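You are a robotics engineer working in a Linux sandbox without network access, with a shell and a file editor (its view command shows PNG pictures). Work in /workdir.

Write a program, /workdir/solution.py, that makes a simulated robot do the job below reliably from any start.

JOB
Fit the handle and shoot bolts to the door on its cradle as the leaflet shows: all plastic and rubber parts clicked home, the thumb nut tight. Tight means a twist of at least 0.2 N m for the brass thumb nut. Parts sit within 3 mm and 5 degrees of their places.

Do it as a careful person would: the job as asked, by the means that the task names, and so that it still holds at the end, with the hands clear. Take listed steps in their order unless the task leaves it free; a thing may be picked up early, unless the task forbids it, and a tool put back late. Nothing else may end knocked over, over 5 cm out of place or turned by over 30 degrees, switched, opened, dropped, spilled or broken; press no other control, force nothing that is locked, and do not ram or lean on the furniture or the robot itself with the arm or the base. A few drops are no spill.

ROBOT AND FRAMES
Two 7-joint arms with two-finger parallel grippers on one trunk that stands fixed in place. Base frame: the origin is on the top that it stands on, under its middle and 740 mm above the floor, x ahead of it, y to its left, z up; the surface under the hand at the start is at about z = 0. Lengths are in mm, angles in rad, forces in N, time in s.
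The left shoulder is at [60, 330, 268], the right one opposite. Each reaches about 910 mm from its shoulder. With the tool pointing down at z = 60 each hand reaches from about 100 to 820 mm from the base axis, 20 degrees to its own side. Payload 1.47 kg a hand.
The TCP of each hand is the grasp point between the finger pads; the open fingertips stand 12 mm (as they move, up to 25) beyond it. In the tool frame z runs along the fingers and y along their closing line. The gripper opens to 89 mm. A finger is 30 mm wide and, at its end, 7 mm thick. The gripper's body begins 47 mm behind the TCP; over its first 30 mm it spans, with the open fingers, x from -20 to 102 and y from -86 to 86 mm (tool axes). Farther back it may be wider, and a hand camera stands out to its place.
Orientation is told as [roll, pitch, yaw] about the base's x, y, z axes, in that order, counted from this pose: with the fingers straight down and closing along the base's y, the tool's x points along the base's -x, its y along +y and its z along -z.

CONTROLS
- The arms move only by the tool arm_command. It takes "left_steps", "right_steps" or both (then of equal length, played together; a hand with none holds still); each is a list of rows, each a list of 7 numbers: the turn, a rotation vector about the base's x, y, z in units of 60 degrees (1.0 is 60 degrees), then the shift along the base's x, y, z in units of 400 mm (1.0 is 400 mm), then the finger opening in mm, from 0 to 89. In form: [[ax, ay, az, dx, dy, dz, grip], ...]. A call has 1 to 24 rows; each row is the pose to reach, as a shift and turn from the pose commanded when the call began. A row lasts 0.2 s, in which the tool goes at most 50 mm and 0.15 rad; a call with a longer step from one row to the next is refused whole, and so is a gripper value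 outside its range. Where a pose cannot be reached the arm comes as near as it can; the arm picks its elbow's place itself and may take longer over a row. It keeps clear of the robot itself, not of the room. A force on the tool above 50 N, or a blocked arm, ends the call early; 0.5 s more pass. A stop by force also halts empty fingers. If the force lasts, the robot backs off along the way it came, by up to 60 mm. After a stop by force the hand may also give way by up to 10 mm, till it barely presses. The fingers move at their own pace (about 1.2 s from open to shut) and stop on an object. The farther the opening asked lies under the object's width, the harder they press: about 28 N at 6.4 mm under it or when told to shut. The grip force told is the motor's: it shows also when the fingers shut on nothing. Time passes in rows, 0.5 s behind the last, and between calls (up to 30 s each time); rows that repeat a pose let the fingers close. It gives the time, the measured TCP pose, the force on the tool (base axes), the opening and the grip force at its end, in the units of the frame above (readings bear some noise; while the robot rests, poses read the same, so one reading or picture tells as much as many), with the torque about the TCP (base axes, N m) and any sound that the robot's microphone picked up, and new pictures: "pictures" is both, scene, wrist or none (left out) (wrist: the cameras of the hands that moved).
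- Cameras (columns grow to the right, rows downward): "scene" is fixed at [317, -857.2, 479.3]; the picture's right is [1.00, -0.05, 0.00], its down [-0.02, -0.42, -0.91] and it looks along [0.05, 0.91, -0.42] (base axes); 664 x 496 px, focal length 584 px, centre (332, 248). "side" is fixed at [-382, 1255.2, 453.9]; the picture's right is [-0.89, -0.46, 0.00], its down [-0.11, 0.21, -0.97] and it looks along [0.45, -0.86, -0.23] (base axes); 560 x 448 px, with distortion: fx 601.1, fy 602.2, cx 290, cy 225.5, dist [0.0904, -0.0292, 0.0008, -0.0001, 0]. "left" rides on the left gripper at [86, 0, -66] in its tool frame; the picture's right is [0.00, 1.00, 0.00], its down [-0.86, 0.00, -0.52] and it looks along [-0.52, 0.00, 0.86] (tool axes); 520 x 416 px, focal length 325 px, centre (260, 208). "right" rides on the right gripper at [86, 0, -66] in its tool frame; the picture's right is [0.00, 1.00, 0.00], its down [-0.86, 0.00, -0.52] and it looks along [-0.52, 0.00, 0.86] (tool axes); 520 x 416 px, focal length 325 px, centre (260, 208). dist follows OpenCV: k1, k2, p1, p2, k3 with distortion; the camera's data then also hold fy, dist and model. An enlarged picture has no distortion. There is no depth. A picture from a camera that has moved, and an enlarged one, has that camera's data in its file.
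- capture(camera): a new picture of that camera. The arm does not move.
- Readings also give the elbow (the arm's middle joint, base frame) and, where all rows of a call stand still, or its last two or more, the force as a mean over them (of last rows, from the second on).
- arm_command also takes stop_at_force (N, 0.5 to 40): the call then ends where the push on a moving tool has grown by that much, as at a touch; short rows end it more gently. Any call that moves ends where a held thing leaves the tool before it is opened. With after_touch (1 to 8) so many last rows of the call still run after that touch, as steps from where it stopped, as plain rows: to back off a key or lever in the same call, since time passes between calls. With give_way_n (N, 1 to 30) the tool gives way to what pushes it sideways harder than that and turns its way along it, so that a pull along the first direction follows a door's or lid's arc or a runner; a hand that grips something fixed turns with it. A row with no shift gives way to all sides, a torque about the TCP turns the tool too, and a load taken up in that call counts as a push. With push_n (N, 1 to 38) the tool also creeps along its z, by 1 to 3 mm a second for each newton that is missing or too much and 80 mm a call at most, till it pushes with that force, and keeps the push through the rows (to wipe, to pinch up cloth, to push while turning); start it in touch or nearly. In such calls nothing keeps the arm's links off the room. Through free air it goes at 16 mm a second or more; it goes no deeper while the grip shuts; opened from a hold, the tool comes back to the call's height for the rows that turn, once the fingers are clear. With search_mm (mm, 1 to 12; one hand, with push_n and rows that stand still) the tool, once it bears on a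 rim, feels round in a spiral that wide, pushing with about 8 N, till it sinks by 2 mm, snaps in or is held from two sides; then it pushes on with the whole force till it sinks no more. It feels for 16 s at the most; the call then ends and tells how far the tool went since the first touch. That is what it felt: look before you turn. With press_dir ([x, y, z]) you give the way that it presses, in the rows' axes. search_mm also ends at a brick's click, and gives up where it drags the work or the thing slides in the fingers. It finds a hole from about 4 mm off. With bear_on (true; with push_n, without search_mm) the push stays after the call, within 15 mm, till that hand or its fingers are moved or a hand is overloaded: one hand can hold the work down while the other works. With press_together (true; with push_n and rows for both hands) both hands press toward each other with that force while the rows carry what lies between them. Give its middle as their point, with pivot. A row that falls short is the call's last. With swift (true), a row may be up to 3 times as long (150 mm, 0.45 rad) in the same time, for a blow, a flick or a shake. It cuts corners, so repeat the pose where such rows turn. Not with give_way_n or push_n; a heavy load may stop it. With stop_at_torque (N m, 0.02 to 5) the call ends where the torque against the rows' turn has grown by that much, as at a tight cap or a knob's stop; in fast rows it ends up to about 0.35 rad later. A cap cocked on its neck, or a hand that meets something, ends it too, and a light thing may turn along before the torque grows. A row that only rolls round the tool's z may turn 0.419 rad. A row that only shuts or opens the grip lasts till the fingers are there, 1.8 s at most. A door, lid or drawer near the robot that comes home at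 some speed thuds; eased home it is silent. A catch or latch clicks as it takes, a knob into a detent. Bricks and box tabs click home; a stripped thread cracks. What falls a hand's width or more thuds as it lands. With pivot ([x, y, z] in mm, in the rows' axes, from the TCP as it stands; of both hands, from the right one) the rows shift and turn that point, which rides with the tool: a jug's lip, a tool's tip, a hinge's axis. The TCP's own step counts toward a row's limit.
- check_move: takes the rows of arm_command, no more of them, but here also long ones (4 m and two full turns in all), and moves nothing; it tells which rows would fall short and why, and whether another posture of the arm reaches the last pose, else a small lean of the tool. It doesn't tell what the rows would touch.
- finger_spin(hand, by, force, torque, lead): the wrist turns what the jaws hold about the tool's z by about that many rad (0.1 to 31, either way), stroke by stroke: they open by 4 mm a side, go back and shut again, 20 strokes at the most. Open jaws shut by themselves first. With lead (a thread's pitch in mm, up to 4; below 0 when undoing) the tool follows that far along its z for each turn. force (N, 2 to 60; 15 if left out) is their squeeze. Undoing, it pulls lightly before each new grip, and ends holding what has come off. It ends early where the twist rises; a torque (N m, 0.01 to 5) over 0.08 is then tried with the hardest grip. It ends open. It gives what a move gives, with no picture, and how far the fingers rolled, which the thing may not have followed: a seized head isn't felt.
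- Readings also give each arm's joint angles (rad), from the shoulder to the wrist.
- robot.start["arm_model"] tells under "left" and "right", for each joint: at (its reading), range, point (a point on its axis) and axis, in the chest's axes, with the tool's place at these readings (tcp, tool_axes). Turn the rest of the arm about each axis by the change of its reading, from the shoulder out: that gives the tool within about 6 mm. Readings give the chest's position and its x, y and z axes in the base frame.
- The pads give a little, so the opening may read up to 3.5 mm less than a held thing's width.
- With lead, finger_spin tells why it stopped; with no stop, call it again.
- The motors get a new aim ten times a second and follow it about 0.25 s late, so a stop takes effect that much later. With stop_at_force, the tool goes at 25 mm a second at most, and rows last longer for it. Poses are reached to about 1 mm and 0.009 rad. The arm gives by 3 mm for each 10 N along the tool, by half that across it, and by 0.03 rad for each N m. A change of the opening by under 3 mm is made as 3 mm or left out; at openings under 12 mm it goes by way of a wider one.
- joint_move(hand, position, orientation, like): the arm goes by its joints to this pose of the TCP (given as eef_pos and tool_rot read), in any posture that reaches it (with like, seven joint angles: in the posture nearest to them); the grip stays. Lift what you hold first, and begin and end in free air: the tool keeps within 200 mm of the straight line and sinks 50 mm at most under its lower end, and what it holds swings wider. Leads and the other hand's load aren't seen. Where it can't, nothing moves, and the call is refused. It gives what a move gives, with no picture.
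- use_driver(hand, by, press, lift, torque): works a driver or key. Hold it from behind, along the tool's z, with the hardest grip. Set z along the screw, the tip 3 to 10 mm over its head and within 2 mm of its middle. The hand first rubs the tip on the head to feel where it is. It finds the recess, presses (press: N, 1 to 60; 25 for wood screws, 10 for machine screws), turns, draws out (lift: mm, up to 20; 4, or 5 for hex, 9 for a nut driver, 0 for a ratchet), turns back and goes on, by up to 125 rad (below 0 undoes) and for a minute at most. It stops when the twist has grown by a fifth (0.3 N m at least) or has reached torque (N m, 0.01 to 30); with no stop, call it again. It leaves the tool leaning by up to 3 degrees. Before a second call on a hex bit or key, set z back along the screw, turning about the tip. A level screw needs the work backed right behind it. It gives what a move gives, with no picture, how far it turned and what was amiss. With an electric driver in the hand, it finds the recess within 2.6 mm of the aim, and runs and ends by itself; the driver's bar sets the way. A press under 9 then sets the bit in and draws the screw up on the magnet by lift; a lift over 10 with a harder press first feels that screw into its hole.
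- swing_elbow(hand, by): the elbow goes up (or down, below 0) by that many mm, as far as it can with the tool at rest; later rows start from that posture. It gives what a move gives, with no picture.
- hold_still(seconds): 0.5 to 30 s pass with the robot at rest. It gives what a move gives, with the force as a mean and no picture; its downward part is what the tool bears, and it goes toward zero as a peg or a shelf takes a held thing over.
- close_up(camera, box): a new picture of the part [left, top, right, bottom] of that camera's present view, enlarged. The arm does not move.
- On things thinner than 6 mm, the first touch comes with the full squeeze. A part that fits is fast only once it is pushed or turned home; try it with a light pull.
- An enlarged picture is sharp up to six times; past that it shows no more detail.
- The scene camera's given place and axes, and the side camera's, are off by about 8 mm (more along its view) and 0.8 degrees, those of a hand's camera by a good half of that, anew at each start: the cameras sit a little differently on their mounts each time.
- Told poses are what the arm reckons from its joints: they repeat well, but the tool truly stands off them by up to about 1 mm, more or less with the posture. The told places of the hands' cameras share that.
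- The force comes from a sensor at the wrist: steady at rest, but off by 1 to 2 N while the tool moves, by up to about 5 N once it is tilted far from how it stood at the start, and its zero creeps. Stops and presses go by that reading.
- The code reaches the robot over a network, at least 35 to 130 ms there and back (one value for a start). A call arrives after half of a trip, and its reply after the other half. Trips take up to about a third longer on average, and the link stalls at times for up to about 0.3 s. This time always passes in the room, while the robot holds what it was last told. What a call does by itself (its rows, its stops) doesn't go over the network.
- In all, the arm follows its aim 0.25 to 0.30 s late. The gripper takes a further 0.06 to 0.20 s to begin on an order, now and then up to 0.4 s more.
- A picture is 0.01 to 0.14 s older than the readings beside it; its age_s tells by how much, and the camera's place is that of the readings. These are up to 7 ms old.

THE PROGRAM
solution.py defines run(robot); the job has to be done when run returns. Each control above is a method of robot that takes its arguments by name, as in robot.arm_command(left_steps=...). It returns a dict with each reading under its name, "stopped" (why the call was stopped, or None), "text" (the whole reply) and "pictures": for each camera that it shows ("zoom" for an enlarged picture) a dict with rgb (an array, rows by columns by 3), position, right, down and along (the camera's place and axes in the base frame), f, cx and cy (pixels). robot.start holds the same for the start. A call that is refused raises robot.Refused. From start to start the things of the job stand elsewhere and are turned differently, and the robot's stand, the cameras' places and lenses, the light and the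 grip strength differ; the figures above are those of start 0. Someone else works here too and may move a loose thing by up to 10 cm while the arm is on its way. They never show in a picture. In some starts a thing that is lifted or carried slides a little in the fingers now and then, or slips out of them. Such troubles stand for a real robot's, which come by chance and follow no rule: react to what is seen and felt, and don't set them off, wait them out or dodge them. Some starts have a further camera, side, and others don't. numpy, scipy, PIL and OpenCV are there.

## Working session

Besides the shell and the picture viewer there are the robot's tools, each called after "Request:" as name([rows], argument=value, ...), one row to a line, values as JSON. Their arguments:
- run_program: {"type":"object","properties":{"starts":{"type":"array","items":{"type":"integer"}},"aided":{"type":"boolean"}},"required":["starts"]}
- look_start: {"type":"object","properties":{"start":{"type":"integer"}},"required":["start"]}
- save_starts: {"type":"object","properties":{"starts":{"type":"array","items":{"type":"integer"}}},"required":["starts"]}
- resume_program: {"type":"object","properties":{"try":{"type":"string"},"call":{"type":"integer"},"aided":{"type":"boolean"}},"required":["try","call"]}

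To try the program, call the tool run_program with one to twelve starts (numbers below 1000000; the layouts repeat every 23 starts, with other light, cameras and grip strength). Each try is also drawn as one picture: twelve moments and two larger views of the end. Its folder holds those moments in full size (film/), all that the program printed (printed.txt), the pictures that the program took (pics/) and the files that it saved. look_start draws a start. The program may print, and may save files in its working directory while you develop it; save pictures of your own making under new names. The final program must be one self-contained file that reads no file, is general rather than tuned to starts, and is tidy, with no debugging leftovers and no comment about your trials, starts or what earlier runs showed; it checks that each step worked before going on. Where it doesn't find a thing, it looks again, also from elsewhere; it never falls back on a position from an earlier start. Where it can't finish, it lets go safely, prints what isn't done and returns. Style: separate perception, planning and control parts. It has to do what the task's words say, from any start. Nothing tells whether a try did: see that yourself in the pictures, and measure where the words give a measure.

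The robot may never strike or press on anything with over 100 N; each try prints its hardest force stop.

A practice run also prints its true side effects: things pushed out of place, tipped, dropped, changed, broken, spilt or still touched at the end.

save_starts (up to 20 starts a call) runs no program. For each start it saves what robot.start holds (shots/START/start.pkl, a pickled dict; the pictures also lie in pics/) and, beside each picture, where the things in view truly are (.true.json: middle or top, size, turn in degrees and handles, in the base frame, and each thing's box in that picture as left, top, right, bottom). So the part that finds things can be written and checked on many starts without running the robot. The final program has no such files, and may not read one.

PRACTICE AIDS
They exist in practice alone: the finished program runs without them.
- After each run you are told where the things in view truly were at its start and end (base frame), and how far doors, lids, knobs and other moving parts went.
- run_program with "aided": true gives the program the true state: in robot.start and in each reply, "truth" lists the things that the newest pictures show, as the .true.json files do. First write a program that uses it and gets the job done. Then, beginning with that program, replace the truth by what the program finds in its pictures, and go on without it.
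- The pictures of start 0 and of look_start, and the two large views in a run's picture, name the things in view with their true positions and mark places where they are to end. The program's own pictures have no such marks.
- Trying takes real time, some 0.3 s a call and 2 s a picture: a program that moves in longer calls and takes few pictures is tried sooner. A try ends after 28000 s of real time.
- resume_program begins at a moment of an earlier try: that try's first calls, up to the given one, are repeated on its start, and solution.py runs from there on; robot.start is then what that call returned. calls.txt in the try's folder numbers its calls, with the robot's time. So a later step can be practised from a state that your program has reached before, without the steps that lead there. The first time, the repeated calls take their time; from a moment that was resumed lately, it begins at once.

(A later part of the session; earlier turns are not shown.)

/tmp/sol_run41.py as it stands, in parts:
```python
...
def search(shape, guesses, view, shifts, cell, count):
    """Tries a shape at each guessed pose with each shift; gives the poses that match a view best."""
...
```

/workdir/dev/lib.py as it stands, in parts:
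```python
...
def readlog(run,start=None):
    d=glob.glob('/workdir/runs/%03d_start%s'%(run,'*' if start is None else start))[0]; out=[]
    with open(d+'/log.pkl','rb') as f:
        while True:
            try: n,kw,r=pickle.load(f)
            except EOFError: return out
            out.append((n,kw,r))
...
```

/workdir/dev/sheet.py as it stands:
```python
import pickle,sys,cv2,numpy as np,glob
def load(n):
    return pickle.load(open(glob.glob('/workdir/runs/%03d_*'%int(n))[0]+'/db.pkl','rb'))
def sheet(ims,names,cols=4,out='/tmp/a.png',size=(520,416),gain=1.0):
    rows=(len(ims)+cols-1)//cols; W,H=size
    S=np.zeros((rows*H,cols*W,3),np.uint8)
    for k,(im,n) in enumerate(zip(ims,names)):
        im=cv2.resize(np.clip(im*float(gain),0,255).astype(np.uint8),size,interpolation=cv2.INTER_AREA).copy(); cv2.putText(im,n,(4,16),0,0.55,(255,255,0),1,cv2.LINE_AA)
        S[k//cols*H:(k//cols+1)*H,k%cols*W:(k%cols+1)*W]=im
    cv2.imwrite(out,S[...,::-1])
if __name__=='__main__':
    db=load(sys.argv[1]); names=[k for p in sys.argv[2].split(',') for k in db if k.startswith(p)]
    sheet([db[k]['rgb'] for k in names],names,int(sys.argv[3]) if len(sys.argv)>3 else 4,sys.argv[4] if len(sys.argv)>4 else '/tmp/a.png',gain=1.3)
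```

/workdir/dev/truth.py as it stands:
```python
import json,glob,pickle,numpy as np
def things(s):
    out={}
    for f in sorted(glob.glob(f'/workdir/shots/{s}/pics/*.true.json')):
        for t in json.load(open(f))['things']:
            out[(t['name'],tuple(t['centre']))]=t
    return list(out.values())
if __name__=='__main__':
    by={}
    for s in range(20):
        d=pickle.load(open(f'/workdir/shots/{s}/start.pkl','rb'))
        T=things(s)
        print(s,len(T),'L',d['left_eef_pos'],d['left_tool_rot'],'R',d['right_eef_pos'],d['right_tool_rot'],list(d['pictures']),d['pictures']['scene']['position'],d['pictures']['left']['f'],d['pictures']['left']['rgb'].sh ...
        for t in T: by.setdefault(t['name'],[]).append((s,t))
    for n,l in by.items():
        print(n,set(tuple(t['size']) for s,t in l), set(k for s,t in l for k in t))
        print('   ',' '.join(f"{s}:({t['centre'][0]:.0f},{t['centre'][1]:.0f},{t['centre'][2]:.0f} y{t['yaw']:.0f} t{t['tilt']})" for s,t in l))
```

```bash
cd /workdir && cat src/45_planner.py
```

```text
class Relief:
    """The height of the things over a stretch of the bench, with the things swollen by three margins."""

    def __init__(self, solids, low, high, cell, margins):
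        self.low, self.cell = np.array(low, float), cell
        heights = np.zeros(np.ceil((high - self.low) / cell).astype(int), np.float32)
        for planes, corners in solids.bodies:
            first = np.maximum((corners.min(axis=0)[:2] - margins[0] - self.low) // cell, 0).astype(int)
            last = np.minimum((corners.max(axis=0)[:2] + margins[0] - self.low) // cell + 2, heights.shape).astype(int)
            if np.all(last > first):
                x, y = np.mgrid[first[0]:last[0], first[1]:last[1]] * cell + self.low[:, None, None]
                patch = heights[first[0]:last[0], first[1]:last[1]]
                np.maximum(patch, body_top(planes, x, y, margins[0]), out=patch)
        sizes = [2 * round((margin - margins[0]) / cell) + 1 for margin in margins]
        self.heights = np.dstack([cv2.dilate(heights, cv2.getStructuringElement(cv2.MORPH_ELLIPSE, (size, size)))
                                  for size in sizes])

    def room(self, points):
        """For each row of points, how far the lowest stays above the things, at each margin."""
        points = points.astype(np.float32)
        rows, columns = ((points[..., k] - np.float32(self.low[k])) / np.float32(self.cell) for k in (0, 1))
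        heights = cv2.remap(self.heights, columns, rows, cv2.INTER_NEAREST)
        return np.stack([(points[..., 2] - heights[..., k]).min(axis=1) for k in range(3)], axis=1)

    def room_at(self, tools, probes):
        """The same for probe points that ride with each of some tool poses."""
        probes = np.c_[probes, np.ones(len(probes))].T.astype(np.float32)
        batches = np.array_split(np.asarray(tools, np.float32)[:, :3], len(tools) // 300 + 1)
        return np.vstack([self.room((batch.reshape(-1, 4) @ probes).reshape(len(batch), 3, -1).swapaxes(1, 2))
                          for batch in batches])


@functools.lru_cache(None)
def probes_of(gap, sweep):
    """Probe points on the fingers, and on the rest of the hand."""
    boxes = finger_boxes(gap, sweep)
    return box_probes(boxes[:8], 3.4), box_probes(boxes[8:] + HAND_BOXES, 15.0)


Holds = namedtuple("Holds", "poses widths costs leaders")
Holds.__doc__ = "Tool poses in a part's frame; leaders names for each a hold that is turned the same way."
Berth = namedtuple("Berth", "pose release care anchor perch", defaults=[0.0])
Berth.__doc__ = """A place for a part: how far above it the fingers may let go, the cost of a leaning tool,
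the thing with the hole or pin that takes the part, if any, and how high the part rests till it is made fast."""
Options = namedtuple("Options", "keys tools parts joints costs")
Options.__doc__ = "The holds that work at a berth; a key numbers the hand and the hold."
Grip = namedtuple("Grip", "hand tool part width opening room berth")
Grip.__doc__ = "Poses of the tool and of the part, the part's width, the opening and the room under the fingers."


HEADROOM = 55.0  # how far above its work a hand comes and goes
TILTS = np.radians([a + b for a in range(0, 360, 90) for b in (0, 10, 18, 25, 35, 45, 55, 65, 72, 80)])


@functools.lru_cache(None)
def holds_of(kind):
    """All the ways in which the pads can cover enough of a pinch of this kind of part."""
    body = np.vstack([kind.shape.points, kind.shape.solids.corners])
    offsets = np.array([(across, 0, depth) for across in range(-12, 13, 2) for depth in range(-4, 9)])
    poses, widths, costs, leaders = [], [], [], []
    for pinch in kind.pinches:
        side, tip, endwise = np.cross(pinch.up, pinch.axis), fingertip(pinch.width), pinch.axis is Z
        face = np.array([a * pinch.half_length * side + b * pinch.half_height * pinch.up
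                         for a in np.linspace(-1, 1, 9) for b in np.linspace(-1, 1, 13)])
        tilts = [0.0] if endwise and not kind.folds else TILTS
        for tilt, flip in itertools.product(tilts, (1, -1) if kind.folds == 1 or endwise else (1,)):
            z = -np.cos(tilt) * pinch.up - np.sin(tilt) * side
            R = np.c_[np.cross(flip * pinch.axis, z), flip * pinch.axis, z]
            pads, rest = (points @ R - offsets[:, None] for points in (face, body - pinch.middle))
            # the pads end a little short of the fingertips
            cover = (np.abs(pads[..., 0]) < 14.5) * np.clip(-pads[..., 2] / 2.5 - 0.3, 0, 1)
            share = cover.mean(axis=1) * (cover.max(axis=1) > 0.85)
            in_way = (np.abs(rest[..., 1]) > pinch.width / 2 + 0.3) & (np.abs(rest[..., 0]) < 17) & (rest[..., 2] < 1)
            enough = share > (0.7 if endwise else 0.2)
            if kind in THIN_KINDS and tilt % PI == 0:  # upright fingers can go on down to the ground
                enough |= (offsets[:, 2] >= 0) & (np.abs(offsets[:, 0]) <= 8)
            good = np.flatnonzero(enough & ~(in_way | (rest[..., 2] < -55)).any(axis=1))
            if len(good):
                leaders += [len(poses) + len(good) // 2] * len(good)
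            for k in good:
                poses.append(pose(R, pinch.middle + R @ (offsets[k] - tip * Z)))
                hidden = max(-inverse(poses[-1])[0, 3] - 25, 0)  # the seat should lie on the camera's side
                widths.append(pinch.width)
                costs.append(4 * (1 - share[k]) ** 2 + 0.04 * abs(offsets[k, 0]) + 0.04 * abs(offsets[k, 2] - 4)
                             + 0.3 * hidden + pinch.cost)
    return Holds(*map(np.array, (poses, widths, costs, leaders)))


def alike(poses, T, span, turned):
    """Which of some poses lie within so many mm and rad of another."""
    near = np.linalg.norm(poses[:, :3, 3] - T[:3, 3], axis=1) < span
    return near & ((poses[:, :3, :3] * T[:3, :3]).sum(axis=(1, 2)) > 1 + 2 * np.cos(turned))


def tool_down(position, yaw, pitch=0.0):
    return pose(turn(yaw * Z) @ turn(pitch * Y) @ TOOL_DOWN, position)


class Planner:
    """Plans for the bench as it is known now, leaving out the things that are being worked on."""

    REGRIP = 4.0  # the cost of setting a part down on its way

    def __init__(self, bench, hands, without=(), failed=()):
        self.bench, self.hands, self.failed = bench, hands, failed
        self.solids = bench.solids(without)
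        self.coarse = Relief(self.solids + TRUNK_PLATE, (-200, -1300), (950, 1300), 4.0, (6, 12, 22))
        self._fine = {}

    def fine(self, point):
        key = tuple(np.round(point[:2] / 20))
        if key not in self._fine:
            self._fine[key] = Relief(self.solids, 20 * np.array(key) - 90, 20 * np.array(key) + 90, 0.5, (0.7, 2, 4.5))
        return self._fine[key]

    def postures(self, hand, tools):
        """Joint angles for tool poses, with a cost that is infinite where the arm can't go or rise from."""
        joints, room = hand.kinematics.solve(tools)
        spare, rows = hand.kinematics.spare(joints), room > 0
        if rows.any():
            raised, room_above = hand.kinematics.solve(at(z=HEADROOM) @ tools[rows])
            room[rows] = np.minimum(room[rows], room_above + 0.02)
            spare[rows] = np.minimum(spare[rows], hand.kinematics.spare(raised))
        clear = self.coarse.room(hand.kinematics.forearm(joints))[:, 0] > 0
        cost = 8 * np.maximum(0.3 - room, 0) + np.maximum(70 - spare, 0) ** 2 / 1000 + 0.5 * hand.parked
        cost += 5.0 * sum(alike(tools, tool, 70, 0.5) for failed_hand, tool in self.failed if failed_hand is hand)
        for tool in hand.beyond:
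            clear &= ~alike(tools, tool, 25, 0.25)
        return joints, np.where((room > 0.04) & clear & (spare > 0), cost, np.inf)

    def crowding(self, tools, width, sweep):
        """The cost of how near the hand comes to other things at each pose; infinite where it would touch."""
        fingers, body = probes_of(width, sweep)
        room = self.fine(np.median(tools[:, :3, 3], axis=0)).room_at(tools, fingers)
        costs = 1.2 * np.maximum(1.5 - room[:, 0], 0) + (room[:, 1:] < 0.3) @ (2.0, 0.7)
        costs[room[:, 0] < 0.3] = np.inf
        free = np.isfinite(costs)
        if free.any():
            room = self.coarse.room_at(tools[free], body)
            costs[free] += np.where(room[:, 0] > 3, (room[:, 1:] < (6, 12)) @ (1.5, 0.4), np.inf)
        return costs

    def options(self, kind, holds, berth, placing):
        """The holds that work for picking a part from a berth, or for placing it there."""
        parts = np.array([berth.pose @ face @ twin for face in kind.faces for twin in kind.twins])
        parts[:, 2, 3] += placing * berth.release
        leaders, group = np.unique(holds.leaders, return_inverse=True)
        led = parts[:, None] @ holds.poses[leaders]
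        lean, slope = np.arccos(np.clip(-led[..., 2, 2], -1, 1)), np.abs(led[..., 2, 1])
        usable = (lean < 1.16) & (slope < (0.15 if placing else 0.6))
        joints, reach = np.zeros((2, *usable.shape, 7)), np.full((2, *usable.shape), np.inf)
        for side, hand in enumerate(self.hands if usable.any() else ()):
            joints[side][usable], reach[side][usable] = self.postures(hand, led[usable])
        reach += (berth.care if placing else 1.5) * lean ** 2 + 6 * slope + 0.5 * np.maximum(-led[..., 2, 0], 0)
        reach += 0.3 * berth.release * (placing and berth.anchor is None)
        variant, hold = np.nonzero(np.isfinite(reach).any(axis=0)[:, group])
        tools, costs = parts[variant] @ holds.poses[hold], np.zeros(len(hold))
        for width in np.unique(holds.widths[hold]):
            rows = holds.widths[hold] == width
            costs[rows] = self.crowding(tools[rows], width, 5 if placing else 7)
        costs = costs + reach[:, variant, group[hold]]
        side, row = np.nonzero(np.isfinite(costs))
        return Options(side * len(holds.poses) + hold[row], tools[row], parts[variant[row]],
                       joints[side, variant[row], group[hold[row]]], costs[side, row])

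    def _grip(self, holds, options, row, berth, sweeps):
        side, hold = divmod(options.keys[row], len(holds.poses))
        tool, width = options.tools[row], holds.widths[hold]
        rooms = [self.fine(tool[:3, 3]).room_at([tool], probes_of(width, sweep)[0])[0] for sweep in sweeps]
        sweep = max([s for s, room in zip(sweeps, rooms) if room[1] > 0.3], default=sweeps[0])
        return Grip(self.hands[side], tool, options.parts[row], width, width + sweep, rooms[0][0], berth)

    def route(self, part, goals, stops=()):
        """The first pick and placement on the cheapest way of a part to one of the goals, by way of any stops.

        Gives its cost too, which is infinite where there is no way.
        """
        kind, holds, here = part.kind, holds_of(part.kind), Berth(part.pose, 0, 0, None)
        styles = np.tile(holds.costs, 2)

        def cheapest(options):
            costs = np.full(len(styles), np.inf)
            np.minimum.at(costs, options.keys, options.costs)
            return costs

        pick = self.options(kind, holds, here, False)
        if not len(pick.keys):
            return np.inf, None, None
        berths = [*goals, *stops]
        places = [self.options(kind, holds, berth, True) for berth in berths]
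        arrivals = np.array([cheapest(place) for place in places])
        departures = [cheapest(self.options(kind, holds, stop, False)) + styles + self.REGRIP for stop in stops]
        onward = np.r_[np.zeros(len(goals)), np.full(len(stops), np.inf)]
        for _ in range(3):
            remainder = (arrivals + onward[:, None]).min(axis=0)
            onward[len(goals):] = [(departure + remainder).min() for departure in departures]
        totals = arrivals + onward[:, None] + cheapest(pick) + styles
        best = (np.inf, None, None, None)
        for index, key in zip(*np.unravel_index(np.argsort(totals, axis=None)[:200], totals.shape)):
            if totals[index, key] >= best[0]:
                break
            place, hand = places[index], self.hands[key // len(holds.poses)]
            first, second = np.flatnonzero(pick.keys == key), np.flatnonzero(place.keys == key)
            travel = (np.abs(pick.joints[first] - hand.joints).max(axis=1)[:, None]
                      + np.abs(pick.joints[first, None] - place.joints[second]).max(axis=2))
            costs = pick.costs[first, None] + place.costs[second] + 0.15 * travel + onward[index] + styles[key]
            a, b = np.unravel_index(costs.argmin(), costs.shape)
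            best = min(best, (costs[a, b], index, first[a], second[b]), key=lambda choice: choice[0])
        cost, index, first, second = best
        if index is None:
            return np.inf, None, None
        return (cost, self._grip(holds, pick, first, here, (7, 11, 16)),
                self._grip(holds, places[index], second, berths[index], (5, 9)))

    def journey(self, part, seats=()):
        """The route to the first of some seats, with as few stops tried as will do; without seats, to a free spot.

        At a stop the part stands on the board, or lies in its usual way, as it does now, or on its side.
        """
        if not seats:
            route = self.route(part, self.spots(part))
            return route if route[0] < 12 else self.route(part, self.spots(part) + self.spots(part, part.pose))
        goals, stops = seats[:1], seats[1:] + self.stands(part.kind)
        route = self.route(part, goals, stops)
        for limit, rest in zip((17, 28, 45), (None, part.pose, *part.kind.rests[1:2])):
            if route[0] > limit:
                stops = stops + self.spots(part, rest)
                route = self.route(part, goals, stops)
        return route

    def placement(self, hand, kind, held, width, berths):
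        """The best way to place a part as the hand now holds it, or None."""
        holds = Holds(np.array([inverse(held)]), np.array([width]), np.zeros(1), np.zeros(1, int))
        choices = []
        for berth in berths:
            options = self.options(kind, holds, berth, True)
            costs = options.costs + 0.3 * np.abs(options.joints - hand.joints).max(axis=1, initial=0)
            choices += [(costs[row], options, row, berth) for row in np.flatnonzero(options.keys == hand.side)]
        if not choices:
            return None
        return self._grip(holds, *min(choices, key=lambda choice: choice[0])[1:], (5, 9))

    def stands(self, kind):
        """The free places on the kit board where a part can stand upright."""
        places = {GUIDE: GUIDE_STANDS, BUFFER: BUFFER_STANDS}.get(kind, [])
        poses = [self.bench.board.pose @ at(x, y, BOARD_TOP) for x, y in places]
        free = [T for T in poses if self.coarse.room_at([T], kind.shape.points * (1, 1, 0))[0, 1] > -1]
        return [Berth(T, 4.0, 2.0, self.bench.board) for T in free]

    def spots(self, part, rest=None, releases=(1.0, 6.0)):
        """Berths on free stretches of the bench, near a part and where both arms reach.

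        The part lies there in its usual way, or tilted as in a given pose.
        """
        kind, near = part.kind, part.middle
        rest = kind.rests[0] if rest is None else kind.grounded(rest[:3, :3])
        heights = self.coarse.heights[..., 0]
        rows, columns = np.mgrid[:heights.shape[0]:3, :heights.shape[1]:3].reshape(2, -1)
        points = np.c_[self.coarse.low + self.coarse.cell * np.c_[rows, columns], heights[rows, columns]]
        offsets = points[:, 1] - self.bench.cradle.pose[1, 3]
        inside = (points[:, 0] > 110) & (points[:, 0] < 620) & (offsets > -510) & (offsets < 400)
        free = np.full(len(points), -kind.radius)
        for level in (0, BOARD_TOP):
            bare = (np.abs(heights - level) < 0.5).astype(np.uint8)
            free += cv2.distanceTransform(bare, cv2.DIST_L2, 5)[rows, columns] * self.coarse.cell
        points, free = points[inside & (free > 12)], free[inside & (free > 12)]
        if not len(points):
            return []
        reaches = np.array([np.linalg.norm((points - hand.kinematics.shoulder)[:, :2], axis=1) for hand in self.hands])
        strain = np.maximum(np.abs(reaches - 430) - 130, 0) / 25
        costs = np.maximum(70 - free, 0) / 8 + 2 * (points[:, 2] > 0) + np.linalg.norm(points - near, axis=1) / 300
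        chosen = {int(np.argmin(costs + share)) for share in (strain.min(axis=0), strain.max(axis=0))}
        return [Berth(shifted(T, points[k]), release, 1.5, None)
                for k in chosen for release in releases for T in kind.spun(rest, PI / 3)]

    def placement_aside(self, hand, part, held, width):
        """The same on a free stretch of the bench: lying in its usual way if it can, else as it is held."""
        for rest in (None, tool_down((0, 0, 0), 0) @ held, hand.pose @ held):
            grip = self.placement(hand, part.kind, held, width, self.spots(part, rest, (1, 5, 10, 18)))
            if grip:
                return grip
        return None

    @staticmethod
    def _pushers(part, frame, dragging):
        """Poses of shut fingers just behind, or on top of, a part that is to go along a frame's x, and their costs."""
        corners = apply(inverse(frame) @ part.pose, part.shape.solids.corners)
        (rear, _, low), high = corners.min(axis=0), corners[:, 2].max()
        top = corners[corners[:, 2] > high - 0.8]
        tools, costs = [], []
        for yaw, pitch, roll in itertools.product(range(4), (0, 0.35, -0.35, 0.7, -0.7), np.arange(-3, 4) * 0.22):
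            R = turn(roll * X) @ turn(pitch * Y) @ turn(yaw * PI / 2 * Z) @ TOOL_DOWN
            fingers = probes_of(0.0, 0.0)[0] @ R.T
            lowest, places = fingers[:, 2].min(), []
            if dragging:
                tip = fingers[fingers[:, 2] < lowest + 0.8].mean(axis=0)
                for aside in 0.35 * np.ptp(top, axis=0) * np.array([0 * X, X, -X, Y, -Y]):
                    place = top.mean(axis=0) + aside - tip
                    places.append((np.r_[place[:2], high + 1.2 - lowest], 0.2 * np.linalg.norm(aside)))
            else:
                for z, aside in itertools.product((low + 2, (low + high) / 2 - 1), (0, -4, 4)):
                    tips = fingers[fingers[:, 2] - lowest < max(high - z, 1)]
                    places.append(((rear - 3 - tips[:, 0].max(), aside - tips[:, 1].mean(), z - lowest),
                                   0.2 * abs(aside) + (yaw % 2 == 0) + 0.2 * (z - low)))
            tools += [frame @ pose(R, place) for place, _ in places]
            costs += [3 * pitch ** 2 + 4 * roll ** 2 + cost for _, cost in places]
        return np.array(tools), np.array(costs)

    def _pushes(self, part, dragging):
        """The free pushes of a part: each with its shift, the fingers' first poses and their costs."""
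        middle, corners = part.middle, apply(part.pose, part.shape.solids.corners)
        span, floor = part.kind.radius + 190, corners[:, 2].min()
        around, crowded = (Relief(solids, middle[:2] - span, middle[:2] + span, 1.0, (0.7, 2, 4.5))
                           for solids in (self.solids, self.solids + part.solids))
        core, near = middle + (0.7, 0.7, 0) * (corners - middle), self.solids.near(middle, span)
        core[:, 2] = floor + 2.5
        fingers, body = probes_of(0.0, 0.0)
        headings, axis = np.arange(24) * PI / 12, part.pose[:3, 2]
        if dragging and not part.kind.folds and abs(axis[2]) < 0.5:  # dragged across its axis, it would only roll
            headings = np.arctan2(axis[1], axis[0]) + np.array([0, PI])
        for heading in headings:
            frame = at(*middle[:2], 0, heading)
            tools, costs = self._pushers(part, frame, dragging)
            for length in range(0, 131, 10):
                shift = length * frame[:3, 0]
                room = (around if length else crowded).room_at(pose(position=shift) @ tools, fingers)
                tools, costs = tools[room[:, 0] > 0.3], (costs + 0.3 * (room[:, 1] < 0.3))[room[:, 0] > 0.3]
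                if len(tools):
                    clear = self.coarse.room_at(pose(position=shift) @ tools, body)[:, 0] > 3
                    best = np.argsort(costs[clear])[:240]
                    tools, costs = tools[clear][best], costs[clear][best]
                blocked = near.clearance(core + shift).min() < 0 or near.level_under(core + shift).max() < floor - 2.5
                if not len(tools) or (length and blocked):
                    break
                if length in (20, 40, 60, 90, 130):
                    yield shift, tools[:120], costs[:120]

    def _shoves(self, part, dragging):
        """Some pushes or drags that the arms can do, each with a cost that tells how well the part then lies."""
        corners, pushes, choices = apply(part.pose, part.shape.solids.corners), [], []
        for shift, tools, costs in self._pushes(part, dragging):
            gap = min(self.solids.clearance(corners + shift + 3 * Z).min(), 45)
            cost = 0.05 * np.linalg.norm(shift) - 0.1 * gap + 0.1 * max(110 - (part.middle + shift)[0], 0)
            pushes.append((shift, tools, costs + cost))
        for shift, tools, costs in sorted(pushes, key=lambda push: push[2].min()):
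            totals = np.array([costs + sum(self.postures(hand, pose(position=end) @ tools)[1] for end in (0, shift))
                               for hand in self.hands])
            side, row = np.unravel_index(totals.argmin(), totals.shape)
            if np.isfinite(totals[side, row]):
                there = Berth(shifted(part.pose, shift), 0, 0, None)
                picks = self.options(part.kind, holds_of(part.kind), there, False)
                cost = totals[side, row] + picks.costs.min(initial=20) - np.log1p(len(picks.keys)) + 4 * dragging
                choices.append((cost, self.hands[side], tools[row], shift, dragging))
            if len(choices) >= 12 and min(choice[0] for choice in choices) < 3 + 4 * dragging or len(choices) >= 40:
                break
        return choices

    def shove(self, part):
        """The best way to move a part with shut fingers to where it can be taken, or None.

        Gives the hand, its first pose, its shift, and whether it drags the part by its top rather than pushing it.
        """
        choices = self._shoves(part, False)
        if min((choice[0] for choice in choices), default=np.inf) > 6:
            choices += self._shoves(part, True)
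        return min(choices, key=lambda choice: choice[0])[1:] if choices else None

    def touch(self, point, gap, sweep, leans):
        """The best hand and pose for bringing the fingertips, at a gap, down on a point; or None."""
        tools, costs = [], []
        for yaw, lean in itertools.product(np.arange(24) * PI / 12, leans):
            for across in [12 * np.sign(lean)] if lean else (0, -4, 4) if len(leans) > 1 else (0,):
                tools.append(tool_down(point, yaw, lean) @ at(across, 0, -fingertip(gap)))
                costs.append(30 * lean ** 2 + 0.1 * abs(across))
        tools = np.array(tools)
        return self._best(self.hands, tools, costs + self.crowding(tools, gap, sweep))

    def _best(self, hands, tools, costs):
        choices = []
        for hand in hands:
            joints, reach = self.postures(hand, tools)
            totals = costs + reach + 0.3 * np.abs(joints - hand.joints).max(axis=1)
            choices.append((totals.min(), hand, tools[totals.argmin()]))
        cost, hand, tool = min(choices, key=lambda choice: choice[0])
        return (hand, tool) if np.isfinite(cost) else None

    def viewpoint(self, hands, point, reach, pitch, radius=0.0, unlike=(), heading=None):
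        """The best hand and pose for seeing a point from so far off, from another side than some views."""
        targets = point + radius * np.array([X, -X, Y, -Y, 0 * Z]) + 3 * Z
        others = (self.solids + TRUNK_PLATE).near(point, reach)
        tools, costs = [], []
        for yaw, lean, scale in itertools.product(np.arange(24) * PI / 12, (0.55, 0.25, -0.05, -0.35), (1, 1.3)):
            camera = tool_down((0, 0, 0), yaw, lean) @ hands[0].mount
            eye = point - scale * reach * camera[:3, 2]
            tools.append(tool_down(eye - camera[:3, 3], yaw, lean))
            same = sum(max(0.6 - angle(eye - point, view.eye - point), 0) for view in unlike)
            hidden = others.hide(targets, eye).mean() if radius else 0
            astray = 0 if heading is None else abs(wrap(yaw - heading))
            costs.append(3 * abs(lean - pitch) + 5 * (scale - 1) + 12 * same + 6 * hidden + 1.2 * astray)
        tools = np.array(tools)
        room = self.coarse.room_at(tools, self._outline(89.0))[:, 2]
        return self._best(hands, tools, np.where(room > 25, costs, np.inf))

    def parking(self, hand):
        """A pose out of the other arm's way."""
        place = (170, 2.5 * hand.kinematics.shoulder[1], 330)
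        tools = np.array([tool_down(place, yaw) for yaw in np.arange(24) * PI / 12])
        return self._best([hand], tools, 0.0)[1]

    @staticmethod
    def _outline(gap):
        return box_probes(finger_boxes(gap) + HAND_BOXES, 25.0)

    def way(self, hand, target, load=None):
        """A free way to a pose: straight moves out, joint angles across, and straight moves in."""
        probes = np.vstack([self._outline(hand.gap)] + ([] if load is None else [load]))
        tight = hand.kinematics.spare([hand.joints, hand.kinematics.solve(target)[0][0]]).min(initial=0) - 3

        def gates(T):
            """Poses to swing from or to: their cost, the corner on the way, the pose, its joints and the room."""
            outward = (T[:3, 3] - hand.kinematics.shoulder) * (1, 1, 0)
            easier = unit(outward) * np.clip(400 - np.linalg.norm(outward), -180, 120)
            legs = [[shifted(T, lift * Z + share * step) for share in np.linspace(0, 1, 8)]
                    for lift in (0, 30, 65, 110, 170, 250) for step in (0 * X, 110 * X, easier)]
            legs += [[shifted(T, share * (easier + lift * Z)) for share in np.linspace(0, 1, 8)] for lift in (70, 150)]
            joints, reach = hand.kinematics.solve([leg[k] for leg in legs for k in (0, -1)])
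            reach[hand.kinematics.spare(joints) < tight] = -1
            rooms = [self.coarse.room_at(leg, probes)[:, 0].min() + 10 if distance(leg[0], leg[-1]) else np.inf
                     for leg in legs]
            return [(distance(T, leg[0]) + 1.5 * distance(leg[0], leg[-1]), leg[0], leg[-1], q, room)
                    for leg, q, r, room in zip(legs, joints[1::2], np.minimum(reach[::2], reach[1::2]), rooms)
                    if r > 0 or distance(T, leg[-1]) < 1]

        choices = []
        outs = [gate if gate[0] else (*gate[:3], hand.joints, gate[4]) for gate in gates(hand.pose)]
        for out, into in sorted(itertools.product(outs, gates(target)), key=lambda pair: pair[0][0] + pair[1][0]):
            joints = np.linspace(out[3], into[3], int(np.abs(into[3] - out[3]).max() / 0.06) + 2)
            swing = self.coarse.room_at(hand.kinematics.chain(joints)[0], probes)[:, 1:].mean(axis=1).min()
            least = min(out[4], into[4], swing, self.coarse.room(hand.kinematics.forearm(joints))[:, 0].min() + 18,
                        hand.kinematics.spare(joints).min() - tight + 15)
            choices.append((least, (out[1:3], joints, (into[2], into[1], target))))
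            if least >= 18:
                break
        least, way = max(choices, key=lambda choice: choice[0])
        return way if least > 10 else None

    def door_grips(self, poses):
        """Tool poses in the door's frame for carrying it by opposite places of its wall, one for each hand.

        They have to work at each of some poses of the door, the first of which is its present one.
        """
        places = [((x, 179.15), 0.0, abs(x) / 30) for x in (0, -25, 25)]
        places += [((x, y), PI / 2, 1.0) for x in (-64.15, 64.15) for y in (140, 120)]
        turns, choices = list(itertools.product((0, PI), np.radians(range(-30, 31, 10)))), []
        for (x, y), yaw, cost in places:
            grips = {}
            for hand, side in zip(self.hands, (1, -1)):
                holds = np.array([tool_down((side * x, side * y, 5 + 14 * abs(np.sin(lean))), yaw + flip, lean)
                                  @ at(z=-fingertip(2)) for flip, lean in turns])
                costs = 6 * np.square(turns)[:, 1] + sum(self.crowding(T @ holds, 2.0, 16) for T in poses)
                costs += np.where(np.abs(holds[:, :3, 1] @ poses[0][2, :3]) < 0.35, 0, np.inf)
                raised, reach = self.postures(hand, shifted(poses[0], 110 * Z) @ holds)
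                for T in poses[:2]:
                    joints, further = self.postures(hand, T @ holds)
                    reach = reach + np.where(np.abs(joints - raised).max(axis=1) < 2.5, further, np.inf)
                grips[hand], cost = holds[(costs + reach).argmin()], cost + (costs + reach).min()
            choices.append((cost, grips))
        cost, grips = min(choices, key=lambda choice: choice[0])
        return grips if np.isfinite(cost) else None
```

```bash
cd /workdir && cat dev/refused.py; cat dev/record.py | head -60; grep -l "robot's body" runs/*/out.txt | while read f; do echo $f $(grep -c "robot's body" $f); done; grep -n "HAND_BOXES =" -A8 src/*.py; grep -n "^CRANK = " -A8 src/*.py
```

```text
import sys; sys.path.insert(0,'/workdir/dev')
from lib import *
for d in sys.argv[1:]:
    run,start=map(int,d.split(':')); log=readlog(run,start); last=log[0][2]
    for i,(n,kw,r) in enumerate(log):
        if isinstance(r,str):
            h=kw.get('hand','left'); print(d,i,h[0],np.round(last[h+'_eef_pos']).tolist(),np.round(last[h+'_joint angles'],1).tolist(),'->',np.round(kw.get('position',0)).tolist(),np.round(kw.get('like',0),1).tolist(),r[:30])
        elif 'left_eef_pos' in r:
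            for k,v in r.items():
                if 'out of reach' in k: print(d,i,'SHORT',k[:5],v[:90])
            last=r
import pickle as _pk, time as _tm, traceback as _tb
def _j(v): return ','.join(map(str,v))
class _Rec:
    def __init__(s,r):
        s.r=r; s.Refused=r.Refused; s.start=dict(r.start); s.n=0; s.f=open('log.pkl','wb'); s.t0=_tm.time(); s.now=s.start.get('time',0)
        s.put(('start',None,s.start))
    def put(s,e):
        n,kw,r=e
        if isinstance(r,dict):
            r=dict(r); r['pictures']={k:dict(p,rgb=cv2.imencode('.png',p['rgb'],[cv2.IMWRITE_PNG_COMPRESSION,1])[1]) for k,p in (r.get('pictures') or {}).items()}
        _pk.dump((n,kw,r),s.f); s.f.flush()
    def __getattr__(s,name):
        def call(**kw):
            s.n+=1
            try: r=getattr(s.r,name)(**kw)
            except s.r.Refused as ex:
                s.put((name,kw,str(ex))); print('#%d'%s.n,name,'REFUSED',ex); raise
            s.put((name,kw,dict(r))); s.now=r.get('time',s.now)
            if VERBOSE and name not in('close_up','capture','check_move'):
                hs=[h for h in('left','right') if kw.get('hand')==h or h+'_steps' in kw]
                extra={k:v for k,v in r.items() if not k.startswith(('left_','right_','chest')) and 'allow a turn' not in k and not k.startswith('stopped') and k not in('text','pictures','time','stopped','truth')}
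                print('#%d t%.1f'%(s.n,r['time']),name[:5],{k:v for k,v in kw.items() if not k.endswith('_steps') and k not in('like','position','orientation','hand')} or '',*['%s %s %s F%s g%.1f/%.0f'%(h[0],_j(r[h+'_eef_pos']),_j(r[h+'_tool_rot']),_j(r[h+'_force']),r[h+'_finger_gap'],r[h+'_gripper_force']) for h in hs],(r['stopped'] or '').replace('stopped in row','STOP').replace('the force on the tool changed by as much as was asked','F').split('; the commanded')[0][:150],extra or '')
            return r
        return call
VERBOSE=globals().get('VERBOSE',True)
_run=run
def run(robot):
    global REC
    np.set_printoptions(precision=2,suppress=True,linewidth=200)
    REC=r=_Rec(robot)
    import contextlib
    with open('out.txt','w',buffering=1) as f, contextlib.redirect_stdout(f):
        try: _run(r); err=''
        except Exception: err=_tb.format_exc(); print(err)
    print(err[-900:])
    print('END calls',r.n,'sim',r.now,'real %.0f'%(_tm.time()-r.t0),'cpu %.0f'%_tm.process_time())
runs/029_start13/out.txt 6
runs/030_start6/out.txt 5
runs/037_start29/out.txt 3
runs/039_start37/out.txt 13
runs/041_start52/out.txt 101
src/20_shapes.py:291:HAND_BOXES = [(-21, 31, -50, 50, -80, -47), (-37, 37, -50, 50, -160, -80), (-52, -37, -17, 17, -122, -80),
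src/20_shapes.py-292-              (73, 95, -13, 13, -92, -65), (95, 110, -13, 13, -98, -76), (37, 73, -5, 5, -122, -92),
src/20_shapes.py-293-              (-45, 45, -50, 50, -260, -160)]
src/20_shapes.py-294-
src/20_shapes.py-295-
src/20_shapes.py-296-def box_probes(boxes, spacing):
src/20_shapes.py-297-    """Points along the edges of boxes in the tool frame, and on the faces that go first."""
src/20_shapes.py-298-    probes = []
src/20_shapes.py-299-    for limits in boxes:
src/20_shapes.py:250:CRANK = Kind("crank", 1, crank_shape(), BRASS, 2, [(0, 0), (108, 90), (110, 0), (180, 0)],
src/20_shapes.py-251-             [Pinch((0, 0, 10), Y, 18, 9, 6), Pinch((0, 0, 2), Y, 26, 10, 2), Pinch((0, 0, 2), X, 54, 7, 2),
src/20_shapes.py-252-              Pinch((0, 0, 9.7), X, 46, 0, 5.7)])
src/20_shapes.py-253-BOLT = Kind("shoot bolt", 2, bolt_shape(), DARK, 1, [(0, 0)],
src/20_shapes.py-254-            [Pinch((62, 0, 1.9), turn(a * X) @ Y, 12, 5, 1.9, turn(a * X) @ Z) for a in (0, 0.14, -0.14)], True)
src/20_shapes.py-255-CLIP = Kind("clip", 2, clip_shape(), RED, 0, [(0, 0), (90, 90), (180, 90)],
src/20_shapes.py-256-            [Pinch((0, 0, 5), X, 14, 0, 4.8), Pinch((0, 0, 5.8), Z, 11.6, 4, 4, X)])
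src/20_shapes.py-257-GUIDE = Kind("bolt guide", 4, guide_shape(), BLUE, 2, [(90, 90), (180, 0), (0, 0), (90, 0), (50, 90)],
src/20_shapes.py-258-             [Pinch((0, 0, 8.6), Y, 13.8, 12, 4.2), Pinch((0, 0, 6.4), X, 38, 6.8, 6.4),
```

```bash
cd /workdir && for r in "30 6" "37 29"; do set -- $r; python dev/v.py $1 $2 0 9999 0 | grep -n -i "crank" | cut -c1-160 | head -20; echo; done; python dev/v.py 41 50 900 915 2 | cut -c1-200; cat dev/sim.py
```

```text
20:292 == make_room crank@[123.5 236.1 0.0 y130.1 t0.2] (B[260.1 26.9 66.0 y-0.0 t0.0])
22:298 == make_room crank@[125.2 235.5 1.3 y130.1 t0.4] (B[260.1 26.9 66.0 y-0.0 t0.0])
25:323 == make_room crank@[144.0 264.1 1.0 y150.2 t0.4] (B[260.1 26.9 66.0 y-0.0 t0.0])
29:348 == make_room crank@[144.0 264.1 1.0 y150.2 t0.4] (B[260.1 26.9 66.0 y-0.0 t0.0])
32:370 == make_room crank@[146.9 272.4 1.4 y152.5 t0.5] (B[260.1 26.9 66.0 y-0.0 t0.0])
36:391 == make_room crank@[146.9 272.6 1.3 y152.4 t0.3] (B[260.1 26.9 66.0 y-0.0 t0.0])
41:412 == make_room crank@[146.9 272.7 1.3 y152.5 t0.4] (B[260.1 26.9 66.0 y-0.0 t0.0])
44:436 == make_room crank@[127.6 236.8 5.9 y-54.0 t177.3] (B[260.1 26.9 66.0 y-0.0 t0.0])
47:436 no way was found to take the crank
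49:442 == make_room crank@[128.3 237.3 0.9 y125.9 t0.1] (B[260.1 26.9 66.0 y-0.0 t0.0])
53:496 done: put the crank on the spindle

19:280 == make_room crank@[124.7 235.6 -0.0 y130.1 t0.1] (B[260.1 26.5 66.0 y-0.1 t0.0])
21:286 == make_room crank@[125.0 235.8 -0.0 y130.2 t0.3] (B[260.1 26.5 66.0 y-0.1 t0.0])
25:304 == make_room crank@[124.9 235.7 -0.0 y130.1 t0.4] (B[260.1 26.5 66.0 y-0.1 t0.0])
28:329 == make_room crank@[113.9 229.7 0.4 y133.4 t0.6] (B[260.1 26.5 66.0 y-0.1 t0.0])
32:378 done: put the crank on the spindle

#530 t901.9 finge {'by': 31, 'force': 20, 'torque': 0.27, 'lead': 1} r 260.2,-374.1,114.8 0.018,0.001,3.046 F0.2,0.1,0.0 g37.5/0 the twist at the wrist rose to the torque asked for {'fingers rolled': 
#531 t902.7 arm_c  r 260.2,-374.1,114.8 0.018,0.001,3.046 F0.1,0.0,0.1 g37.5/0
903 == try_twist right
#532 t904.1 arm_c  r 260.2,-374.1,114.8 0.018,0.001,3.046 F0.2,0.0,0.1 g24.1/27
#533 t905.3 arm_c  r 260.2,-374.1,114.8 0.016,0.0,3.028 F0.4,-0.4,0.2 g24.1/28
#534 t906.4 arm_c  r 260.2,-374.1,114.8 0.016,0.0,3.006 F0.2,-0.3,0.3 g24.4/28
#535 t907.6 arm_c  r 260.3,-374.2,114.8 0.016,0.0,2.981 F0.1,-0.3,0.2 g24.4/28
#536 t908.8 arm_c  r 260.3,-374.2,114.7 0.016,0.0,2.972 F0.1,0.0,0.1 g37.5/0
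909   < try_twist 0.31 0.0s
#537 t909.8 arm_c  r 259.7,-374.0,175.3 0.016,0.002,2.972 F0.1,-0.2,0.1 g37.5/0
  > fit Fit([259.0 -374.3 66.0 y-179.9 t0.2] s0.65 n195) f181 share (0.76) misfit 0.1
  seat shift [-1.44 -0.12  0.  ]
  > fit Fit([258.9 -374.4 85.7 y-0.0 t0.2] s0.79 n176) f182 share (0.84) misfit 0.7
910 the thumb nut resists 0.31 N m, 0.6 mm above its seat
910 done: tighten the thumb nut
910 == fit_parts buffer (B[319.6 -524.8 64.0 y-0.0 t0.0] B[319.6 -224.8 64.0 y-0.0 t0.0]) 
910 == inspect buffer@[96.3 -759.7 7.9 y-162.0 t90.0]
#539 t911.8 joint  r 258.6,-578.0,174.6 0.105,0.136,1.841 F0.0,0.1,0.3 g37.5/0
#540 t913.3 joint  r 103.7,-758.2,116.4 0.0,0.246,0.783 F0.0,-0.1,-0.2 g37.5/0
  > pose_from_one Fit([99.0 -758.0 7.8 y-162.3 t89.9] s0.83 n215) f183 share (1.00) misfit 3.2
  < journey (13.37 Grip(r [105.7 -778.9 29.5 y-72.3 t155.1] w16/32 room0.7 hold[0.0, 1.7, 11.1]) Grip(r [273.3 -759.8 40.0 y45.0 t115.0] w16/25 room1.9 hold[-0.0, 1.7, 11.1] -> [288.6 -744.6 18.0 y-45
"""planner on the true layouts"""
import time
from lib import *
from truth import things
NAMES={'handle':HANDLE,'crank':CRANK,'shoot bolt':BOLT,'washer':WASHER,'bush':BUSH,'clip':CLIP,'buffer':BUFFER,'guide':GUIDE,'nut':NUT}
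def true_pose(t):
    k=next(v for n,v in NAMES.items() if n in t['name']); yaw,tilt=np.radians([t['yaw'],t['tilt']])
    if 5<t['tilt']<175: R=turn((yaw+PI/2)*Z)@turn(tilt*X)
    else: R=turn((yaw+(0 if k in(HANDLE,BOLT) else PI/2))*Z)@turn(tilt*X)
    T=pose(R,np.array(t['centre'])-R@k.middle)
    low=apply(T,k.shape.solids.corners)[:,2].min(); g=min((0,12,14,17,21.5),key=lambda z:abs(z-low))
    return k,shifted(T,(g-low)*Z) if abs(g-low)<1.6 else T
LEAF=[-62,-45,13,3,5,0,3,10,4,20,0,5,0,65,-3,30,0,39,29,16]
def mkbench(s):
    T=things(s); b=Bench(); g=lambda n:[t for t in T if n in t['name']]
    d=g('panel')[0]; w=g('washer')[0]['centre']; cy=round((w[1]+255-25)/50)*50+25
    b.door=b.add(DOOR,at(d['centre'][0]-4,d['centre'][1],0,np.radians(d['yaw']+90))); b.cradle=b.add(CRADLE,at(274.5,cy))
    b.board=b.add(BOARD,at(w[0]-90,w[1]-54)); bs=g('shoot bolt'); m=np.mean([t['centre'] for t in bs],axis=0)
    b.add(RACK,at(m[0],m[1],0,np.radians(bs[0]['yaw'])))
    b.foreign=robot_room()+next_bench_room().placed(at(y=cy))+LEAFLET.solids.placed(at(549,cy+LEAF[s]))+other_kit_room().placed(at(314,cy+550))+LEAFLET.solids.placed(at(530,cy+800))
    for t in T:
        if 'panel' not in t['name']: k,P=true_pose(t); b.add(k.shape,P,k,1.0)
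    class R: start=pickle.load(open('/workdir/shots/%d/start.pkl'%s,'rb'))
    return b,R
def seats(b,k):
    D=b.cradle.pose@at(z=52)
    return {HANDLE:[(D@at(-15,0,-40,-PI/2),2.5)],BUSH:[(D@at(-15,0,6),2.5)],CRANK:[(D@at(-15,0,14),.5)],BOLT:[(D@at(-15-20*s,0,18.2,s*PI/2),4) for s in(1,-1)],CLIP:[(D@at(-15+20*s,0,22),2.5) for s in(1,-1)],
     GUIDE:[(D@at(x,y,18.2),2.5) for x,y in GUIDE_BOSSES],WASHER:[(D@at(-15,0,30),3)],NUT:[(D@at(-15,0,33),6.5)],BUFFER:[(D@at(x,y,12),2.5) for x,y in BUFFER_BOSSES]}[k]
def desc(g): return '%s%.0f° w%.0f/%.0f r%.1f'%(g.hand.name[0],np.degrees(angle(g.tool[:3,2],-Z)),g.width,g.opening,g.room)
def teleport(rig,hand,T):
    rig.readings=dict(rig.readings); n=hand.name
    rig.readings[n+'_eef_pos']=T[:3,3]; rig.readings[n+'_tool_rot']=Rotation.from_matrix(T[:3,:3]@TOOL_DOWN).as_euler('xyz'); rig.readings[n+'_joint angles']=hand.kinematics.solve(T)[0][0]; rig.readings[n+'_finger_gap']=30.
def ways(rig,P,a,z):
    teleport(rig,a.hand,P.parking(a.hand)); out=''
    for g in (a,z):
        T=shifted(g.tool,55*Z); out+='' if P.way(g.hand,T) else ' NOWAY'; teleport(rig,g.hand,T)
    return out
def move(b,rig,p,goals,limit):
    k=p.kind; lines=[]; worst=0
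    for hop in range(6):
        t=time.time(); P=Planner(b,rig.hands,[p]); c,a,z=P.journey(p,goals)
        if a is None:
            t=time.time(); sh=P.shove(p); print('  NO PLAN',k.name,p.middle.round(),np.degrees(angle(p.pose[:3,2],Z)).round(),'shove',sh and (sh[0].name,sh[1][:3,3].round(),round(np.degrees(angle(sh[1][:3,2],-Z))),sh[2].round(),'DRAG'*sh[3]),'%.1fs'%(time.time()-t))
            if not sh: return False
            p.pose=shifted(p.pose,sh[2]); continue
        hold=inverse(a.part)@a.tool; w=ways(rig,P,a,z); done=not goals or z.berth is goals[0]; worst=max(worst,c+100*bool(w))
        lines.append('%s c%.1f %s>%s %s tip%s%s'%(p.middle.round().astype(int).tolist(),c,desc(a),desc(z),'goal' if done else '',apply(hold,fingertip(a.width)*Z).round(1).tolist(),w)); p.pose=z.berth.pose
        if done: break
    if worst>limit: print('  ',k.name,' | '.join(lines))
    return True
if __name__=='__main__':
 limit=float(sys.argv[1])
 for s in map(int,sys.argv[2:]):
  b,R=mkbench(s); rig=Rig(R); print('START',s)
  for p in b.loose():
    if np.all(np.abs(apply(inverse(b.cradle.pose),p.middle)[:2])<(76,196)): move(b,rig,p,[],limit/2)
  for k in(HANDLE,BUSH,CRANK,BOLT,CLIP,GUIDE,WASHER,NUT,BUFFER):
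    if k is BUSH:
        g=Planner(b,rig.hands,[b.door]).door_grips([b.door.pose,b.cradle.pose@at(z=52),b.door.pose])
        if g is None or limit<1: print('   door',g and [(x[:3,3].round().tolist(),round(np.degrees(angle(x[:3,2],-Z)))) for x in g.values()])
        b.door.pose=b.cradle.pose@at(z=52)
    S=[Berth(T,rel,10,b.door) for T,rel in seats(b,k)]
    ps=b.loose([k])
    if k is BOLT: ps.sort(key=lambda p:-p.middle[1])
    for i,p in enumerate(ps):
        move(b,rig,p,S[i:],limit*(1 if k in(GUIDE,BUFFER) else .4))
        p.pose=S[i].pose; p.loose=False
```

View /workdir/runs/041_start50/film.png

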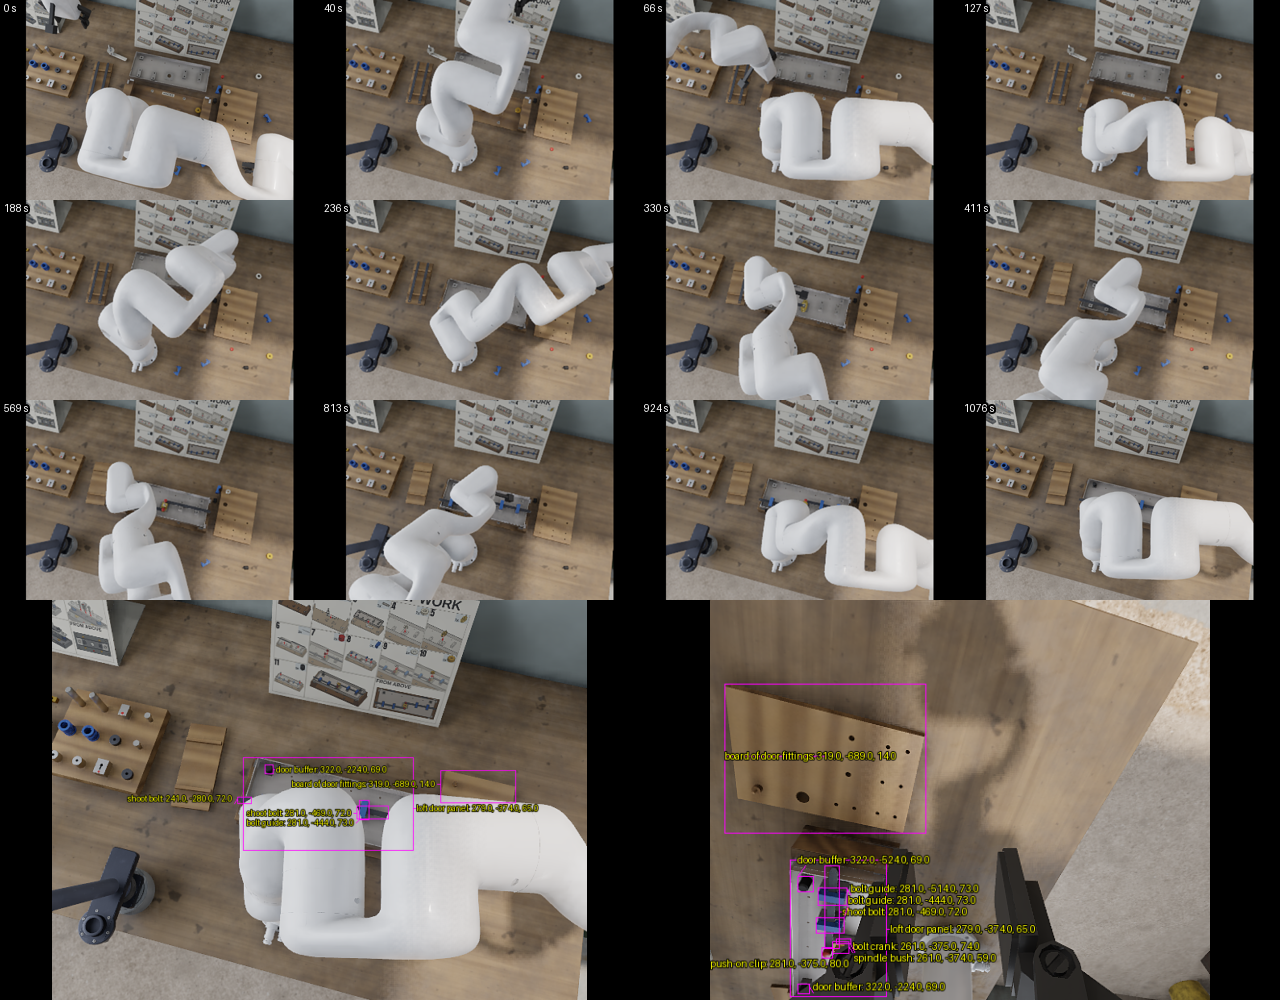

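```bash
cd /workdir && grep -l check_move dev/*.py; cat > /tmp/cm.py <<'EOF'
import sys; sys.path.insert(0,'/workdir/dev')
from lib import *
import glob,re
n=0
for f in sorted(glob.glob('/workdir/runs/0*_start*/log.pkl')):
    run,start=map(int,re.search(r'(\d+)_start(\d+)',f).groups())
    if run>19: break
    try: log=readlog(run,start)
    except Exception as e: continue
    for name,kw,r in log:
        if name=='check_move':
            n+=1
            if n<4 or (isinstance(r,dict) and 'short' in r.get('text','') and n%7==0): print(run,{k:v for k,v in r.items() if k!='pictures'} if isinstance(r,dict) else r)
print(n)
EOF
python /tmp/cm.py | cut -c1-900 | head -20; ls dev/exp_*; cat dev/exp_door.py | head -30; grep -n "def robot_room" -A14 src/*.py
```

```text
dev/e1.py
dev/e3.py
dev/record.py
0
dev/exp_door.py
dev/exp_drag.py
dev/exp_washer.py
MODE=[None]
_md=Fitter.move_door
def _fmd(self,grips,target,**o):
    start=self.bench.door.pose
    if MODE[0] and np.linalg.norm((target-start)[:2,3])>60:
        share,sides=MODE[0]; MODE[0]=None
        _md(self,grips,moved(start,share*difference(target,start)),**o)
        hs=[self.hands[s] for s in sides]
        for h in hs: h.opening=14
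        self.rig.play({h:[h.pose] for h in hs})
        for h in hs: h.opening=0
        self.rig.play({h:[h.pose] for h in hs})
        print('FORCED slip',share,sides); return 'left the tool'
    return _md(self,grips,target,**o)
Fitter.move_door=_fmd
_wrapm(Fitter,'see_door')
def run(robot):
    f=Fitter(robot); f.explore(); f.nest_handle(); home=f.bench.door.pose
    modes=[(0.5,[0]),(0.98,[1]),(0.3,[1]),(0.85,[0,1])] if home[1,3]>0 else [(0.7,[0]),(0.1,[1]),(0.4,[0]),(0.9,[0])]
    for mode in modes:
        MODE[0]=mode; print('######## mode',mode)
        try:
            f.lay_door(); print('RESULT ok',mode)
            if mode is not modes[-1]: f.carry_door(home,home)
        except (Stuck,Trouble) as t: print('RESULT',t); break
src/20_shapes.py:118:def robot_room():
src/20_shapes.py-119-    """The arms' columns, the trunk and the wall behind the bench."""
src/20_shapes.py-120-    s = Shape().cylinder(48, 0, 110).box(-120, 0, -28, 28, 0, 120).box(752, 940, -1250, 1250, 0, 900)
src/20_shapes.py-121-    s.box(-150, 14, -22, 22, 0, 250).box(-200, -22, -22, 22, 0, 620)
src/20_shapes.py-122-    for y in (-330, 330):
src/20_shapes.py-123-        s.cylinder(66, 0, 16, 60, y).cylinder(50, 16, 300, 60, y).box(-60, 60, y - 30, y + 30, 0, 70)
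src/20_shapes.py-124-    return s.solids
src/20_shapes.py-125-
src/20_shapes.py-126-
src/20_shapes.py-127-def handle_shape():
src/20_shapes.py-128-    s = Shape(2.0).box(-11.9, 79.8, -8.9, 8.9, 0, 9.5).cylinder(8, 9.5, 37, edges="sides")
src/20_shapes.py-129-    s.spacing = 1.3
src/20_shapes.py-130-    s.cylinder(17.1, 37, 39.7, edges="top").cylinder(6, 39.7, 52, edges="foot sides")
src/20_shapes.py-131-    s.box(-4, 4, -4, 4, 52, 68, "top sides").cylinder(3, 68, 85, edges="sides")
src/20_shapes.py-132-    return s.cone(3, 85, 2, 86, edges="top")
```

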